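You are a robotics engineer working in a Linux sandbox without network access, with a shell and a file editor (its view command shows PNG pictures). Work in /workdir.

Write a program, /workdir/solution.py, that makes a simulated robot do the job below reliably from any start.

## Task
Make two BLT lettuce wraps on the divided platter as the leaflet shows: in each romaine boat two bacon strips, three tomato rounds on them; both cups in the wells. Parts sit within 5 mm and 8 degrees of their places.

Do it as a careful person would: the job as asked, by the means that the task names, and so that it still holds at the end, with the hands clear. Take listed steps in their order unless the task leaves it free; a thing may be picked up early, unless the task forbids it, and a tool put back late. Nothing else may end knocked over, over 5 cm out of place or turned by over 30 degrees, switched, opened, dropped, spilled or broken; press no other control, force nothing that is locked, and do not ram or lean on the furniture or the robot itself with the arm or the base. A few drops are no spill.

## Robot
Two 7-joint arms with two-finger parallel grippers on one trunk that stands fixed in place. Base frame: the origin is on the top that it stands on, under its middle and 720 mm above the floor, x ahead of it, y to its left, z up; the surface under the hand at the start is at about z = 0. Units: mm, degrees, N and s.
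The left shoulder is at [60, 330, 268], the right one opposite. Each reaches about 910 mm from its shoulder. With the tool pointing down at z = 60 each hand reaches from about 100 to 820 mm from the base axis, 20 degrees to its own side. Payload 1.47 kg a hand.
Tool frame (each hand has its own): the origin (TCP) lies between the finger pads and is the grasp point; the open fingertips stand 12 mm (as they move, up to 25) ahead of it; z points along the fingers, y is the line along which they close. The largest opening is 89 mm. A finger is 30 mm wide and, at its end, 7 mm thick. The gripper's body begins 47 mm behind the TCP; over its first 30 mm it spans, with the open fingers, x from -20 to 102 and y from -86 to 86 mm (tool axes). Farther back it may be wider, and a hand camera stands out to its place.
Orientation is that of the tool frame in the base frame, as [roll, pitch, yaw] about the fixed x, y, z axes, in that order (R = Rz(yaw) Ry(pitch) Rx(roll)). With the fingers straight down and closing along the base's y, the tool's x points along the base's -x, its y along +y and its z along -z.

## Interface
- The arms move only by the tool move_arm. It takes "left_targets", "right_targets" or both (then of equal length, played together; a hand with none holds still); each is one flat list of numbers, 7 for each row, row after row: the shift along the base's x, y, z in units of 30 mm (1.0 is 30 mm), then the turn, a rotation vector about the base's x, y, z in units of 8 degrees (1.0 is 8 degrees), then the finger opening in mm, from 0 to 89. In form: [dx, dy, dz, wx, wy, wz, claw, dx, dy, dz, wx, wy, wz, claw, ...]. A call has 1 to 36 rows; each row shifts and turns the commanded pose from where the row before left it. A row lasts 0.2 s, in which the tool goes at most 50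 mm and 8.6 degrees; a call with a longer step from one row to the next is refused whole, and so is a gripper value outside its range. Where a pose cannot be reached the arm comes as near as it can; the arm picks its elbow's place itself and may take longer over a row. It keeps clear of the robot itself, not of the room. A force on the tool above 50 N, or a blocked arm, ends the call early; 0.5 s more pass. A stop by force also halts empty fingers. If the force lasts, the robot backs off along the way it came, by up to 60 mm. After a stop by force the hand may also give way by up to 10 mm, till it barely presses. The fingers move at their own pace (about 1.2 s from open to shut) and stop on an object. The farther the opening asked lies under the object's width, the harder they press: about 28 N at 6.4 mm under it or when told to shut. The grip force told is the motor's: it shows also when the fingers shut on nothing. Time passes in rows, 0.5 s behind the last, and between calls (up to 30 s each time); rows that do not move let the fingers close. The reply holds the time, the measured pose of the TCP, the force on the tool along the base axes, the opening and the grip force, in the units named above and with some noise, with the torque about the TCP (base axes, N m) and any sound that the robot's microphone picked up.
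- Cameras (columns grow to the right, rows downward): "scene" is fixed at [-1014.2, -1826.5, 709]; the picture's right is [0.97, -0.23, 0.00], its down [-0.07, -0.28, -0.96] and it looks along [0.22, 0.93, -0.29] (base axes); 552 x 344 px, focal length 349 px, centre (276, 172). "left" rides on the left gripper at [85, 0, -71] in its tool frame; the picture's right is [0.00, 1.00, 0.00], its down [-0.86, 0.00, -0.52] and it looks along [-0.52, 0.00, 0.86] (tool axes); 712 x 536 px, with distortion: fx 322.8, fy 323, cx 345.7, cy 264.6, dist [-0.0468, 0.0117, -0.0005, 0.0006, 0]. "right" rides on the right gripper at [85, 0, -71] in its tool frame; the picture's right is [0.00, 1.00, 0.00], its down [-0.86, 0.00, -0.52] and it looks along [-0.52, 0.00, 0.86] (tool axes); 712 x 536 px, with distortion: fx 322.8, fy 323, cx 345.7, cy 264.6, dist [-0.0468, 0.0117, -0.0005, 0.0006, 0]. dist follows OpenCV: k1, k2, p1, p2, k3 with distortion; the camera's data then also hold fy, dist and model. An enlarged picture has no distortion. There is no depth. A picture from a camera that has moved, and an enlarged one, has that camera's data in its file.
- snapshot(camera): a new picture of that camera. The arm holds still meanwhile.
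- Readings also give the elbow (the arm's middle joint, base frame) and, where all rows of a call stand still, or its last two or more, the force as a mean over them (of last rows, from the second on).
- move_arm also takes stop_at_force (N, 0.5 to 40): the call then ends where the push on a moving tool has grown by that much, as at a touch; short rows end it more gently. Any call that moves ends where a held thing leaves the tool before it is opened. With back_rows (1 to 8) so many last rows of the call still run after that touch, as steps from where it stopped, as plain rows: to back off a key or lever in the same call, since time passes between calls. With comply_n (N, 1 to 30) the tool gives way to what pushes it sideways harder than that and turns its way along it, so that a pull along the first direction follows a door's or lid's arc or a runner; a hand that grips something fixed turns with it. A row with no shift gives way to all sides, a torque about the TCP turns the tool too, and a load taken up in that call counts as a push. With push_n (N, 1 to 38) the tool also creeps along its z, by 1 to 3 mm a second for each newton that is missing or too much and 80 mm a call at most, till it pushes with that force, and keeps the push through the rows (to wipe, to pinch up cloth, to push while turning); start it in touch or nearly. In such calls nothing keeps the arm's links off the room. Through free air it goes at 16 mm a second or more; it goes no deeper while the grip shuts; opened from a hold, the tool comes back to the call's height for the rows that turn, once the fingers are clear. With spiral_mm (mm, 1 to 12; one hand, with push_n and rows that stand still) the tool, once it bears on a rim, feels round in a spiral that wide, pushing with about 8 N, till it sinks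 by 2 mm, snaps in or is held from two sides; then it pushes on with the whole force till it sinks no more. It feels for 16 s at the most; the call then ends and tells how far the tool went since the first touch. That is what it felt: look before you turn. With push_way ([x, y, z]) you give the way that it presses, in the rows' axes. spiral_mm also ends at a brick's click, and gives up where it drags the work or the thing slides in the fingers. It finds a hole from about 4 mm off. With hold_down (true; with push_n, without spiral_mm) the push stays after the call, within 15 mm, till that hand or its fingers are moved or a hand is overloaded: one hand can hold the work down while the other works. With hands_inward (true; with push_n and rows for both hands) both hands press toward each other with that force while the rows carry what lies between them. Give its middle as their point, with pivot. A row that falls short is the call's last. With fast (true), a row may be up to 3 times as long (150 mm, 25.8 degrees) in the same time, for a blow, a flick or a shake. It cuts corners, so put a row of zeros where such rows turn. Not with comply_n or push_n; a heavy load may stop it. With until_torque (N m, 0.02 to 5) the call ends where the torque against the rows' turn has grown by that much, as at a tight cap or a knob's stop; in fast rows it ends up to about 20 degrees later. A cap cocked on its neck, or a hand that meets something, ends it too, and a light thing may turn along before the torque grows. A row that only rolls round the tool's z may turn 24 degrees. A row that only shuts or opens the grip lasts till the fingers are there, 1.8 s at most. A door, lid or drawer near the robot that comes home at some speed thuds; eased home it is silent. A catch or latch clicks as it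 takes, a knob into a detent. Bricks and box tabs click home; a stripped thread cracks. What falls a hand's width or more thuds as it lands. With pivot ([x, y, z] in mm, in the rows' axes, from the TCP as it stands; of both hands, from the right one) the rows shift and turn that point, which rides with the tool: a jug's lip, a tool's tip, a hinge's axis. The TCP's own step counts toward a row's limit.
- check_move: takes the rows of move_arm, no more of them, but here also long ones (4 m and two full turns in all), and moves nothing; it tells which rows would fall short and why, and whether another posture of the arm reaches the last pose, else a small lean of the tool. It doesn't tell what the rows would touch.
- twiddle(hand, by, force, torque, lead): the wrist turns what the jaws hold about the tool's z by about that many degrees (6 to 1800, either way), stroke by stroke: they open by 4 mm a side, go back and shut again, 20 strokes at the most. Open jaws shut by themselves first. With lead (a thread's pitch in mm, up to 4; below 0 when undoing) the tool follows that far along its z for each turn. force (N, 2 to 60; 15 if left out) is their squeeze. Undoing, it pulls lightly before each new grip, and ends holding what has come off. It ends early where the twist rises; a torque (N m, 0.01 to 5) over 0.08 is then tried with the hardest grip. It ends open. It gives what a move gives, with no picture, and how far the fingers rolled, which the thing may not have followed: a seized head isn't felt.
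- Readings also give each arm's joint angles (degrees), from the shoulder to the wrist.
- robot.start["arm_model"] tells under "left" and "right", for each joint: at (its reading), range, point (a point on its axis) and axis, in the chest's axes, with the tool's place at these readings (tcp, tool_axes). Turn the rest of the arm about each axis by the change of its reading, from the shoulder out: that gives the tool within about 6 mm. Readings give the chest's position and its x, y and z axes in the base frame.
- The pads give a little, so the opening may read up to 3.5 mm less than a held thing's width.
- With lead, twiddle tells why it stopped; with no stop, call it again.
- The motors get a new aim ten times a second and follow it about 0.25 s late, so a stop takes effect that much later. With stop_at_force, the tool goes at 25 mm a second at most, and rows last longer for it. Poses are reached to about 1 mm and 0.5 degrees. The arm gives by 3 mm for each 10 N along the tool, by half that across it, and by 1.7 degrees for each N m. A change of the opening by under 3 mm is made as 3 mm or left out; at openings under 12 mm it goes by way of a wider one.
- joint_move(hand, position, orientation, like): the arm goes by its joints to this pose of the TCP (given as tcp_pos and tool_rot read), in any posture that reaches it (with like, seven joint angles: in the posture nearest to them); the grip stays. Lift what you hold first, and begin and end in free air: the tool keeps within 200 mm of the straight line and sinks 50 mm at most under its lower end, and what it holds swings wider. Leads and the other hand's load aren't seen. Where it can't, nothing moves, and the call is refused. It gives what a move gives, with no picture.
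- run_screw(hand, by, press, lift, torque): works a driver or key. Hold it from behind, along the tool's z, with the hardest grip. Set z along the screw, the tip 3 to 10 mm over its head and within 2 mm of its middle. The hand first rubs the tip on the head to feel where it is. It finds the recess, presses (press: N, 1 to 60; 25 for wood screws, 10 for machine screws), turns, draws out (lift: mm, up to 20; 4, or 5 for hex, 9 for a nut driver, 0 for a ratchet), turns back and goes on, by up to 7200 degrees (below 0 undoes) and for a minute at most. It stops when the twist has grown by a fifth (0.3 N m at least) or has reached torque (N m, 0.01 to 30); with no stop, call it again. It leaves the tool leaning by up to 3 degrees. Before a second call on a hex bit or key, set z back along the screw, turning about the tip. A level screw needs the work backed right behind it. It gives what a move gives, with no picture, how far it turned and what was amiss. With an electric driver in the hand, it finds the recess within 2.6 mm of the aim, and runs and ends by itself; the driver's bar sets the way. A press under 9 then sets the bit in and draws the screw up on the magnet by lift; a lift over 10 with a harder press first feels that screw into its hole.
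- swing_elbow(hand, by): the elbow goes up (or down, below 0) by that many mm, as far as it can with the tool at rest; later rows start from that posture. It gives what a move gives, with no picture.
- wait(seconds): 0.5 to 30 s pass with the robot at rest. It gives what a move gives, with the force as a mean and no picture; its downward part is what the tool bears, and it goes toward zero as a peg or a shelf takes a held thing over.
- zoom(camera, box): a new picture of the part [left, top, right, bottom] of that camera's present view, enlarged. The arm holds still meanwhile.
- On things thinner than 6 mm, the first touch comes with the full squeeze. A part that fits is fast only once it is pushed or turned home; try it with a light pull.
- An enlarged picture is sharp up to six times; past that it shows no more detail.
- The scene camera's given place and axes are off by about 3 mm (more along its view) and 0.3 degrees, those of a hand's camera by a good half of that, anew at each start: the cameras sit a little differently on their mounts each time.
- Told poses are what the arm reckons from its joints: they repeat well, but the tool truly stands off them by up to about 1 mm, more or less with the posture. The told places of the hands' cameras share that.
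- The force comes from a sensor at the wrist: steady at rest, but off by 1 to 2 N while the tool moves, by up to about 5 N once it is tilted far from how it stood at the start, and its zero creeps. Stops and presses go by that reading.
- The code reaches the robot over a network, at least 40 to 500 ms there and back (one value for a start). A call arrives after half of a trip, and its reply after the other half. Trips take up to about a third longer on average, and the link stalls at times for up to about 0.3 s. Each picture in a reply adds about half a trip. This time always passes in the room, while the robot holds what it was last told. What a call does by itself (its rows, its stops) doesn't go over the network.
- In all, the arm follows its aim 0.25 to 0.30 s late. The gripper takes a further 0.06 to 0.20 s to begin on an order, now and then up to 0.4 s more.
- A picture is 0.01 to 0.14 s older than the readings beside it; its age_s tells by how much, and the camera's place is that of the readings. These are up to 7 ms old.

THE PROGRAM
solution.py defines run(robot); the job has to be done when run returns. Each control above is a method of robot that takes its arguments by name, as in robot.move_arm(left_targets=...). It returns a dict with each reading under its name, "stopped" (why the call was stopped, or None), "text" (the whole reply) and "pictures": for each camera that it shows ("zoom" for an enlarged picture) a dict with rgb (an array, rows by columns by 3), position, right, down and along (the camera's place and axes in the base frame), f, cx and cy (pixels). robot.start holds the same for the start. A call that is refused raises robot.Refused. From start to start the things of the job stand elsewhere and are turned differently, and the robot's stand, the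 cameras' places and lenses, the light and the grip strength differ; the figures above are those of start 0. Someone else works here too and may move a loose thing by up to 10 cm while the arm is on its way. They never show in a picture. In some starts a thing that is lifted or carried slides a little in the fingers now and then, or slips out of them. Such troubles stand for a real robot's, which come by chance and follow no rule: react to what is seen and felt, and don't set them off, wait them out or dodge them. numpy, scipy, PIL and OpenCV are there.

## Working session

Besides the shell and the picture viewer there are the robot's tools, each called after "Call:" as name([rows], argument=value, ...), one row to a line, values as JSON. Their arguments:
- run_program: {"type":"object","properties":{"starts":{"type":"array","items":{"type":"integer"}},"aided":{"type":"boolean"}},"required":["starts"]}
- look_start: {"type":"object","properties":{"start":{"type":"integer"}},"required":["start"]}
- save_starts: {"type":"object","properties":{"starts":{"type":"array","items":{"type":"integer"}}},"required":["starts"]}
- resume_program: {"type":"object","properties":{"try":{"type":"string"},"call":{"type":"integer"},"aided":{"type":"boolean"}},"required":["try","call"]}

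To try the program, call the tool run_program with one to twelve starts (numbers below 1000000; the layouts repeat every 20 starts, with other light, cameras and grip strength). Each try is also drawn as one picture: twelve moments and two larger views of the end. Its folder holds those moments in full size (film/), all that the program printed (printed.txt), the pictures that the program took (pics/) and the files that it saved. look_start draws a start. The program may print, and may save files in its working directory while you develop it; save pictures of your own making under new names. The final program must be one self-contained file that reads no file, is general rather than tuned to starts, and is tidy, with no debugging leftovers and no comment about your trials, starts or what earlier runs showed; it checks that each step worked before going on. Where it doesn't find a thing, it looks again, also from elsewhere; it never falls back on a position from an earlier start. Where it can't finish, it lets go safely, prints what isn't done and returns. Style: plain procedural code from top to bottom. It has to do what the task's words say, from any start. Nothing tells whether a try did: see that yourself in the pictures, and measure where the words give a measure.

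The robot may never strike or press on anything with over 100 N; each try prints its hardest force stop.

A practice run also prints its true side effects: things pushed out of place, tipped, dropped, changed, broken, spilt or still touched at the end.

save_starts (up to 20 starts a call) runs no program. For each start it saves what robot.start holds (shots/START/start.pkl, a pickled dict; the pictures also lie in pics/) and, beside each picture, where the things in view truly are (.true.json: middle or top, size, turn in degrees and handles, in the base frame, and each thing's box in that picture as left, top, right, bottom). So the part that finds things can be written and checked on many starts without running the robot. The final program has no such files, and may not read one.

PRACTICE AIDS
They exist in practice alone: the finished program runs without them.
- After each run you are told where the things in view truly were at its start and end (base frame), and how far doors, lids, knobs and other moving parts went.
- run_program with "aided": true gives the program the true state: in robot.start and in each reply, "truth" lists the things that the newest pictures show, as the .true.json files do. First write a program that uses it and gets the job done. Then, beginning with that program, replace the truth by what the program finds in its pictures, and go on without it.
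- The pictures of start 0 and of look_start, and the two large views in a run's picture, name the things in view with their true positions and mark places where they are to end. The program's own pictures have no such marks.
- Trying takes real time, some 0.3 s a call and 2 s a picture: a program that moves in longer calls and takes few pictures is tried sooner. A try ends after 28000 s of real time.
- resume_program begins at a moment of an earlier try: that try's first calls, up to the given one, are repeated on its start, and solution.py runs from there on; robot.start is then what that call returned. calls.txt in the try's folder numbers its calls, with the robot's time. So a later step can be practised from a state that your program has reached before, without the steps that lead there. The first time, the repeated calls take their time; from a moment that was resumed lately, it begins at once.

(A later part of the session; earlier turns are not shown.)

Call:
run_program(starts=[214,215,219,201,202,207,208,211], aided=true)

```text
start 214: the program ran to its end; ended at 792 s after 563 calls; force stops 0; side effects: none; picture: runs/030_start214/film.png
truly, at the start (base frame, mm): romaine boat middle [382.0, 409.0, 21.0], turned -90.0 degrees; crisp bacon strip middle [379.0, -270.0, 18.0], turned 1.0 degrees; crisp bacon strip middle [441.0, -268.0, 18.0], turned 1.0 degrees; roma tomato round middle [319.0, -305.0, 12.0], turned -89.0 degrees; roma tomato round middle [323.0, -229.0, 12.0], turned 59.0 degrees; romaine boat middle [382.0, 287.0, 21.0], turned -90.0 degrees; crisp bacon strip middle [382.0, -410.0, 18.0], turned 1.0 degrees; crisp bacon strip middle [444.0, -408.0, 18.0], turned 1.0 degrees; roma tomato round middle [313.0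, -391.0, 12.0], turned -137.0 degrees; roma tomato round middle [216.0, -414.0, 10.0], turned -149.0 degrees; roma tomato round middle [209.0, -218.0, 10.0], turned -92.0 degrees; pickle cup middle [208.0, 209.0, 23.0], turned -148.0 degrees; green prep board middle [350.0, 315.0, 4.0], turned -90.0 degrees; lettuce wrap leaflet middle [608.0, 40.0, 133.0], turned -89.0 degrees; divided platter middle [335.0, 0.0, 7.0], turned -90.0 degrees; bacon rack board middle [348.0, -340.0, 8.0], turned -89.0 degrees
truly, at the end (base frame, mm): romaine boat middle [337.0, 95.0, 19.0], turned -90.0 degrees; crisp bacon strip middle [338.0, 111.0, 11.0], turned 89.0 degrees; crisp bacon strip middle [338.0, 80.0, 11.0], turned 90.0 degrees; roma tomato round middle [338.0, -97.0, 17.0], turned 34.0 degrees; roma tomato round middle [380.0, 97.0, 17.0], turned -120.0 degrees; roma tomato round middle [337.0, 96.0, 17.0], turned 122.0 degrees; romaine boat middle [336.0, -97.0, 19.0], turned -89.0 degrees; crisp bacon strip middle [339.0, -82.0, 11.0], turned 90.0 degrees; crisp bacon strip middle [340.0, -112.0, 11.0], turned 90.0 degrees; roma tomato round middle [295.0, 96.0, 17.0], turned -168.0 degrees; roma tomato round middle [297.0, -98.0, 17.0], turned -151.0 degrees; roma tomato round middle [382.0, -96.0, 17.0], turned -146.0 degrees; special sauce cup middle [283.0, 0.0, 23.0], turned -116.0 degrees; pickle cup middle [387.0, 1.0, 23.0], turned 154.0 degrees; divided platter middle [335.0, 0.0, 7.0], turned -90.0 degrees; lettuce wrap leaflet middle [608.0, 40.0, 133.0], turned -89.0 degrees
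tomato: the tomato isn't where it was seen

start 215: the program ran to its end; ended at 945 s after 534 calls; force stops 0; side effects: none; picture: runs/030_start215/film.png
truly, at the start (base frame, mm): romaine boat middle [382.0, 459.0, 21.0], turned -90.0 degrees; crisp bacon strip middle [373.0, -195.0, 18.0], turned -2.0 degrees; crisp bacon strip middle [435.0, -197.0, 18.0], turned -2.0 degrees; roma tomato round middle [238.0, -361.0, 12.0], turned 150.0 degrees; roma tomato round middle [230.0, -133.0, 12.0], turned -4.0 degrees; roma tomato round middle [309.0, -299.0, 12.0], turned -92.0 degrees; romaine boat middle [382.0, 337.0, 21.0], turned -90.0 degrees; crisp bacon strip middle [368.0, -335.0, 18.0], turned -2.0 degrees; crisp bacon strip middle [430.0, -337.0, 18.0], turned -2.0 degrees; roma tomato round middle [307.0, -371.0, 12.0], turned -92.0 degrees; roma tomato round middle [246.0, -188.0, 12.0], turned -92.0 degrees; roma tomato round middle [203.0, -281.0, 10.0], turned 136.0 degrees; green prep board middle [350.0, 365.0, 4.0], turned -90.0 degrees; lettuce wrap leaflet middle [605.0, 50.0, 133.0], turned -90.0 degrees; divided platter middle [335.0, 50.0, 7.0], turned -90.0 degrees; bacon rack board middle [339.0, -264.0, 8.0], turned -92.0 degrees
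truly, at the end (base frame, mm): romaine boat middle [336.0, 146.0, 19.0], turned -91.0 degrees; crisp bacon strip middle [338.0, 161.0, 11.0], turned -91.0 degrees; crisp bacon strip middle [338.0, 131.0, 11.0], turned -91.0 degrees; roma tomato round middle [338.0, -47.0, 17.0], turned 150.0 degrees; roma tomato round middle [380.0, -48.0, 17.0], turned 77.0 degrees; roma tomato round middle [381.0, 146.0, 17.0], turned -92.0 degrees; romaine boat middle [335.0, -46.0, 19.0], turned -91.0 degrees; crisp bacon strip middle [338.0, -31.0, 11.0], turned -90.0 degrees; crisp bacon strip middle [338.0, -61.0, 11.0], turned -91.0 degrees; roma tomato round middle [338.0, 145.0, 17.0], turned -152.0 degrees; roma tomato round middle [296.0, 146.0, 17.0], turned -73.0 degrees; roma tomato round middle [298.0, -47.0, 17.0], turned 138.0 degrees; special sauce cup middle [282.0, 50.0, 23.0], turned -117.0 degrees; pickle cup middle [386.0, 51.0, 23.0], turned -74.0 degrees; divided platter middle [335.0, 50.0, 7.0], turned -90.0 degrees; lettuce wrap leaflet middle [605.0, 50.0, 133.0], turned -90.0 degrees

start 219: the program ran to its end; ended at 683 s after 508 calls; force stops 0; side effects: none; picture: runs/030_start219/film.png
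truly, at the start (base frame, mm): romaine boat middle [285.0, 367.0, 20.0], turned -36.0 degrees; crisp bacon strip middle [364.0, -354.0, 18.0], turned -1.0 degrees; crisp bacon strip middle [426.0, -355.0, 18.0], turned -1.0 degrees; roma tomato round middle [288.0, -321.0, 12.0], turned -84.0 degrees; roma tomato round middle [281.0, -397.0, 12.0], turned -66.0 degrees; roma tomato round middle [303.0, -459.0, 12.0], turned -91.0 degrees; romaine boat middle [382.0, 187.0, 21.0], turned -90.0 degrees; crisp bacon strip middle [362.0, -494.0, 18.0], turned -1.0 degrees; crisp bacon strip middle [424.0, -495.0, 18.0], turned -1.0 degrees; roma tomato round middle [206.0, -524.0, 12.0], turned 162.0 degrees; roma tomato round middle [208.0, -312.0, 12.0], turned 20.0 degrees; roma tomato round middle [213.0, -455.0, 12.0], turned -37.0 degrees; special sauce cup middle [228.0, 210.0, 25.0], turned 10.0 degrees; pickle cup middle [218.0, 89.0, 25.0], turned 1.0 degrees; lettuce wrap leaflet middle [610.0, -58.0, 133.0], turned -92.0 degrees; green prep board middle [350.0, 215.0, 4.0], turned -90.0 degrees
truly, at the end (base frame, mm): romaine boat middle [336.0, -6.0, 19.0], turned -91.0 degrees; crisp bacon strip middle [337.0, -21.0, 11.0], turned -90.0 degrees; crisp bacon strip middle [338.0, 9.0, 11.0], turned -91.0 degrees; roma tomato round middle [296.0, -4.0, 17.0], turned -82.0 degrees; roma tomato round middle [338.0, -4.0, 17.0], turned -66.0 degrees; roma tomato round middle [379.0, -4.0, 17.0], turned -110.0 degrees; romaine boat middle [334.0, -197.0, 19.0], turned -90.0 degrees; crisp bacon strip middle [338.0, -212.0, 11.0], turned -90.0 degrees; crisp bacon strip middle [339.0, -182.0, 11.0], turned -90.0 degrees; roma tomato round middle [380.0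, -197.0, 17.0], turned 80.0 degrees; roma tomato round middle [296.0, -196.0, 17.0], turned 79.0 degrees; roma tomato round middle [339.0, -196.0, 17.0], turned -56.0 degrees; special sauce cup middle [284.0, -100.0, 23.0], turned -35.0 degrees; pickle cup middle [386.0, -100.0, 23.0], turned -70.0 degrees; divided platter middle [335.0, -100.0, 7.0], turned -90.0 degrees; bacon rack board middle [331.0, -423.0, 8.0], turned -91.0 degrees

start 201: the program ran to its end; ended at 1010 s after 663 calls; force stops 0; side effects: none; picture: runs/030_start201/film.png
truly, at the start (base frame, mm): romaine boat middle [392.0, 418.0, 20.0], turned 107.0 degrees; crisp bacon strip middle [327.0, -295.0, 18.0], turned 0.0 degrees; crisp bacon strip middle [389.0, -295.0, 18.0], turned 0.0 degrees; roma tomato round middle [234.0, -235.0, 12.0], turned 95.0 degrees; roma tomato round middle [263.0, -384.0, 12.0], turned 127.0 degrees; roma tomato round middle [260.0, -456.0, 12.0], turned 145.0 degrees; romaine boat middle [388.0, 229.0, 21.0], turned 95.0 degrees; crisp bacon strip middle [327.0, -435.0, 18.0], turned 0.0 degrees; crisp bacon strip middle [389.0, -435.0, 18.0], turned 0.0 degrees; roma tomato round middle [194.0, -477.0, 12.0], turned 155.0 degrees; roma tomato round middle [199.0, -293.0, 12.0], turned -90.0 degrees; roma tomato round middle [164.0, -365.0, 11.0], turned 115.0 degrees; lettuce wrap leaflet middle [555.0, -50.0, 133.0], turned -90.0 degrees; green prep board middle [300.0, 265.0, 4.0], turned -90.0 degrees; divided platter middle [285.0, -50.0, 7.0], turned -90.0 degrees; bacon rack board middle [295.0, -365.0, 8.0], turned -90.0 degrees
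truly, at the end (base frame, mm): romaine boat middle [284.0, 47.0, 19.0], turned -89.0 degrees; crisp bacon strip middle [288.0, 62.0, 11.0], turned -89.0 degrees; crisp bacon strip middle [290.0, -132.0, 11.0], turned -91.0 degrees; roma tomato round middle [290.0, -146.0, 17.0], turned 50.0 degrees; roma tomato round middle [331.0, 47.0, 17.0], turned 125.0 degrees; roma tomato round middle [288.0, 46.0, 17.0], turned 146.0 degrees; romaine boat middle [288.0, -147.0, 19.0], turned -91.0 degrees; crisp bacon strip middle [288.0, 32.0, 11.0], turned -91.0 degrees; crisp bacon strip middle [288.0, -161.0, 11.0], turned -93.0 degrees; roma tomato round middle [247.0, 47.0, 17.0], turned 168.0 degrees; roma tomato round middle [331.0, -145.0, 17.0], turned -116.0 degrees; roma tomato round middle [248.0, -145.0, 17.0], turned 42.0 degrees; special sauce cup middle [234.0, -49.0, 23.0], turned -82.0 degrees; pickle cup middle [336.0, -50.0, 23.0], turned 135.0 degrees; divided platter middle [285.0, -50.0, 7.0], turned -90.0 degrees; lettuce wrap leaflet middle [555.0, -50.0, 133.0], turned -90.0 degrees
tomato: the tomato isn't where it was seen
tomato: the tomato isn't where it was seen
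tomato: the tomato isn't where it was seen
tomato: the tomato isn't where it was seen
tomato: the tomato isn't where it was seen

start 202: the program ran to its end; ended at 916 s after 513 calls; force stops 0; side effects: none; picture: runs/030_start202/film.png
truly, at the start (base frame, mm): romaine boat middle [410.0, 376.0, 21.0], turned -70.0 degrees; crisp bacon strip middle [387.0, -290.0, 18.0], turned 1.0 degrees; crisp bacon strip middle [449.0, -290.0, 18.0], turned 1.0 degrees; roma tomato round middle [326.0, -306.0, 12.0], turned -72.0 degrees; roma tomato round middle [231.0, -452.0, 12.0], turned 77.0 degrees; roma tomato round middle [317.0, -367.0, 12.0], turned 83.0 degrees; romaine boat middle [382.0, 237.0, 21.0], turned -90.0 degrees; crisp bacon strip middle [388.0, -430.0, 18.0], turned 1.0 degrees; crisp bacon strip middle [450.0, -429.0, 18.0], turned 1.0 degrees; roma tomato round middle [329.0, -469.0, 12.0], turned -89.0 degrees; roma tomato round middle [223.0, -269.0, 11.0], turned -155.0 degrees; roma tomato round middle [215.0, -332.0, 9.0], turned -89.0 degrees; special sauce cup middle [235.0, 274.0, 25.0], turned -83.0 degrees; pickle cup middle [248.0, 173.0, 25.0], turned -90.0 degrees; lettuce wrap leaflet middle [609.0, -69.0, 133.0], turned -92.0 degrees; divided platter middle [335.0, -50.0, 7.0], turned -90.0 degrees
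truly, at the end (base frame, mm): romaine boat middle [338.0, 45.0, 19.0], turned -90.0 degrees; crisp bacon strip middle [339.0, 59.0, 11.0], turned -90.0 degrees; crisp bacon strip middle [340.0, -131.0, 11.0], turned 89.0 degrees; roma tomato round middle [297.0, -145.0, 17.0], turned -93.0 degrees; roma tomato round middle [296.0, 47.0, 17.0], turned 35.0 degrees; roma tomato round middle [381.0, 45.0, 17.0], turned 82.0 degrees; romaine boat middle [337.0, -146.0, 19.0], turned -92.0 degrees; crisp bacon strip middle [340.0, 29.0, 11.0], turned 90.0 degrees; crisp bacon strip middle [339.0, -161.0, 11.0], turned 89.0 degrees; roma tomato round middle [340.0, 46.0, 17.0], turned -149.0 degrees; roma tomato round middle [382.0, -146.0, 17.0], turned -162.0 degrees; roma tomato round middle [339.0, -146.0, 17.0], turned -91.0 degrees; special sauce cup middle [282.0, -50.0, 23.0], turned -98.0 degrees; pickle cup middle [387.0, -50.0, 23.0], turned -139.0 degrees; divided platter middle [335.0, -50.0, 7.0], turned -90.0 degrees; lettuce wrap leaflet middle [609.0, -69.0, 133.0], turned -92.0 degrees

start 207: the program ran to its end; ended at 707 s after 537 calls; force stops 0; side effects: none; picture: runs/030_start207/film.png
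truly, at the start (base frame, mm): romaine boat middle [382.0, 459.0, 21.0], turned -90.0 degrees; crisp bacon strip middle [377.0, -195.0, 18.0], turned 0.0 degrees; crisp bacon strip middle [439.0, -195.0, 18.0], turned 0.0 degrees; roma tomato round middle [237.0, -372.0, 12.0], turned 99.0 degrees; roma tomato round middle [319.0, -247.0, 12.0], turned -90.0 degrees; roma tomato round middle [317.0, -301.0, 12.0], turned -90.0 degrees; romaine boat middle [382.0, 337.0, 21.0], turned -90.0 degrees; crisp bacon strip middle [377.0, -335.0, 18.0], turned 0.0 degrees; crisp bacon strip middle [439.0, -335.0, 18.0], turned 0.0 degrees; roma tomato round middle [317.0, -373.0, 12.0], turned -90.0 degrees; roma tomato round middle [226.0, -174.0, 12.0], turned 162.0 degrees; roma tomato round middle [248.0, -307.0, 12.0], turned -139.0 degrees; special sauce cup middle [248.0, 398.0, 25.0], turned -90.0 degrees; pickle cup middle [248.0, 273.0, 25.0], turned -90.0 degrees; green prep board middle [350.0, 365.0, 4.0], turned -90.0 degrees; lettuce wrap leaflet middle [599.0, -16.0, 133.0], turned -89.0 degrees
truly, at the end (base frame, mm): romaine boat middle [337.0, 146.0, 19.0], turned -92.0 degrees; crisp bacon strip middle [338.0, 160.0, 11.0], turned -91.0 degrees; crisp bacon strip middle [339.0, -32.0, 11.0], turned -91.0 degrees; roma tomato round middle [297.0, -46.0, 17.0], turned 89.0 degrees; roma tomato round middle [379.0, 145.0, 17.0], turned -40.0 degrees; roma tomato round middle [337.0, 146.0, 17.0], turned -101.0 degrees; romaine boat middle [337.0, -47.0, 19.0], turned -91.0 degrees; crisp bacon strip middle [338.0, 131.0, 11.0], turned 90.0 degrees; crisp bacon strip middle [339.0, -62.0, 11.0], turned -90.0 degrees; roma tomato round middle [295.0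, 146.0, 17.0], turned -149.0 degrees; roma tomato round middle [380.0, -47.0, 17.0], turned -147.0 degrees; roma tomato round middle [340.0, -46.0, 17.0], turned -180.0 degrees; special sauce cup middle [284.0, 49.0, 23.0], turned -79.0 degrees; pickle cup middle [387.0, 49.0, 23.0], turned -158.0 degrees; divided platter middle [335.0, 50.0, 7.0], turned -90.0 degrees; lettuce wrap leaflet middle [599.0, -16.0, 133.0], turned -89.0 degrees
a tomato has left its place
a tomato has left its place

start 208: the program ran to its end; ended at 691 s after 501 calls; force stops 0; side effects: none; picture: runs/030_start208/film.png
truly, at the start (base frame, mm): romaine boat middle [426.0, 424.0, 18.0], turned 91.0 degrees; crisp bacon strip middle [357.0, -312.0, 18.0], turned -10.0 degrees; crisp bacon strip middle [418.0, -323.0, 18.0], turned -10.0 degrees; roma tomato round middle [305.0, -264.0, 12.0], turned -100.0 degrees; roma tomato round middle [292.0, -335.0, 12.0], turned -100.0 degrees; roma tomato round middle [206.0, -459.0, 12.0], turned 169.0 degrees; romaine boat middle [382.0, 237.0, 21.0], turned -90.0 degrees; crisp bacon strip middle [333.0, -450.0, 18.0], turned -10.0 degrees; crisp bacon strip middle [394.0, -460.0, 18.0], turned -10.0 degrees; roma tomato round middle [267.0, -477.0, 12.0], turned -100.0 degrees; roma tomato round middle [229.0, -273.0, 12.0], turned 73.0 degrees; roma tomato round middle [253.0, -396.0, 12.0], turned 116.0 degrees; special sauce cup middle [248.0, 298.0, 25.0], turned -90.0 degrees; pickle cup middle [251.0, 144.0, 25.0], turned -106.0 degrees; lettuce wrap leaflet middle [591.0, -164.0, 133.0], turned -91.0 degrees; divided platter middle [335.0, -50.0, 7.0], turned -90.0 degrees
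truly, at the end (base frame, mm): romaine boat middle [335.0, 46.0, 19.0], turned -89.0 degrees; crisp bacon strip middle [338.0, 33.0, 11.0], turned -90.0 degrees; crisp bacon strip middle [337.0, 60.0, 11.0], turned -90.0 degrees; roma tomato round middle [337.0, 46.0, 17.0], turned -149.0 degrees; roma tomato round middle [379.0, 46.0, 17.0], turned -101.0 degrees; roma tomato round middle [338.0, -147.0, 17.0], turned -175.0 degrees; romaine boat middle [334.0, -146.0, 19.0], turned -90.0 degrees; crisp bacon strip middle [338.0, -160.0, 11.0], turned -90.0 degrees; crisp bacon strip middle [337.0, -131.0, 11.0], turned -90.0 degrees; roma tomato round middle [380.0, -146.0, 17.0], turned -169.0 degrees; roma tomato round middle [296.0, -146.0, 17.0], turned 58.0 degrees; roma tomato round middle [295.0, 46.0, 17.0], turned 117.0 degrees; special sauce cup middle [283.0, -50.0, 23.0], turned -106.0 degrees; pickle cup middle [387.0, -51.0, 23.0], turned -176.0 degrees; divided platter middle [335.0, -50.0, 7.0], turned -90.0 degrees; lettuce wrap leaflet middle [591.0, -164.0, 133.0], turned -91.0 degrees

start 211: the program ran to its end; ended at 865 s after 514 calls; force stops 0; side effects: blt bacon2 broken; picture: runs/030_start211/film.png
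truly, at the start (base frame, mm): romaine boat middle [320.0, 414.0, 20.0], turned -96.0 degrees; crisp bacon strip middle [377.0, -295.0, 18.0], turned 0.0 degrees; crisp bacon strip middle [439.0, -295.0, 18.0], turned 0.0 degrees; roma tomato round middle [307.0, -239.0, 12.0], turned 76.0 degrees; roma tomato round middle [288.0, -302.0, 12.0], turned -95.0 degrees; roma tomato round middle [288.0, -405.0, 12.0], turned -92.0 degrees; romaine boat middle [352.0, 235.0, 21.0], turned -88.0 degrees; crisp bacon strip middle [377.0, -435.0, 18.0], turned 0.0 degrees; crisp bacon strip middle [439.0, -435.0, 18.0], turned 0.0 degrees; roma tomato round middle [317.0, -473.0, 12.0], turned -90.0 degrees; roma tomato round middle [214.0, -299.0, 11.0], turned -16.0 degrees; roma tomato round middle [206.0, -411.0, 9.0], turned -1.0 degrees; pickle cup middle [221.0, 166.0, 25.0], turned -88.0 degrees; green prep board middle [319.0, 262.0, 4.0], turned -88.0 degrees; divided platter middle [335.0, -50.0, 7.0], turned -90.0 degrees; lettuce wrap leaflet middle [606.0, 42.0, 133.0], turned -87.0 degrees
truly, at the end (base frame, mm): romaine boat middle [335.0, 46.0, 19.0], turned -93.0 degrees; crisp bacon strip middle [337.0, 60.0, 11.0], turned -90.0 degrees; crisp bacon strip middle [339.0, -133.0, 11.0], turned 90.0 degrees; roma tomato round middle [381.0, -146.0, 17.0], turned 98.0 degrees; roma tomato round middle [337.0, 46.0, 17.0], turned -95.0 degrees; roma tomato round middle [380.0, 45.0, 17.0], turned -112.0 degrees; romaine boat middle [336.0, -148.0, 19.0], turned -90.0 degrees; crisp bacon strip middle [338.0, 30.0, 11.0], turned 89.0 degrees; crisp bacon strip middle [339.0, -163.0, 11.0], turned 89.0 degrees; roma tomato round middle [296.0, 47.0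, 17.0], turned -149.0 degrees; roma tomato round middle [297.0, -146.0, 17.0], turned -16.0 degrees; roma tomato round middle [339.0, -147.0, 17.0], turned -23.0 degrees; special sauce cup middle [283.0, -49.0, 23.0], turned -110.0 degrees; pickle cup middle [386.0, -49.0, 23.0], turned -148.0 degrees; divided platter middle [335.0, -50.0, 7.0], turned -90.0 degrees; lettuce wrap leaflet middle [606.0, 42.0, 133.0], turned -87.0 degrees
```

```bash
cd /workdir; wc -l vis.py act.py dev.py solution.py; grep -E "grip bacon|ground|slip" runs/030_start211/log.txt | head -40; cat ctx.sh; cat build.sh
```

```text
   362 vis.py
   790 act.py
    30 dev.py
  1182 solution.py
  2364 total
 158.2 #25 ground 16.3 True
 162.4 #25 grip bacon 26.00 26.90 2.00
 206.6 #32 ground 16.0 True
 213.9 #32 grip bacon 26.00 26.50 0.00
 215.6 #32 grip bacon 26.00 26.50 0.20
 218.7 #32 grip bacon 25.10 25.20 0.00
 220.3 #32 grip bacon 25.10 25.20 0.10
 223.5 #32 grip bacon 24.20 24.40 0.10
 225.2 #32 grip bacon 24.20 24.40 0.00
 228.3 #32 grip bacon 23.30 23.50 0.70
 265.9 #39 ground 16.1 True
 270.1 #39 grip bacon 26.00 26.90 2.00
 308.9 #46 ground 16.2 True
 313.7 #46 grip bacon 26.00 26.90 1.40
 354.8 #54 ground 8.4 True
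 398.6 #61 ground 8.4 True
 444.8 #68 ground 8.4 True
 496.7 #75 ground 8.2 True
 550.4 #82 ground 8.3 True
 596.2 #87 ground 8.2 True
 647.3 #94 ground 8.3 True
 694.2 #99 ground 8.1 True
#!/bin/bash
# ctx.sh run [before] [after]
grep -v -E "follow|seen .* 0\.[0-4][0-9] |seen .*True" runs/$1/log.txt | grep -E -B${2:-6} -A${3:-1} "PRINT|DRAG|slip" | sed -E 's/ +/ /g' | cut -c1-150
#!/bin/bash
cd /workdir
if [ "$1" = final ]; then cat vis.py act.py | grep -v '#dev$' > solution.py; else cat vis.py act.py dev.py $1 > solution.py; fi
python3 -m py_compile solution.py && wc -l solution.py
```

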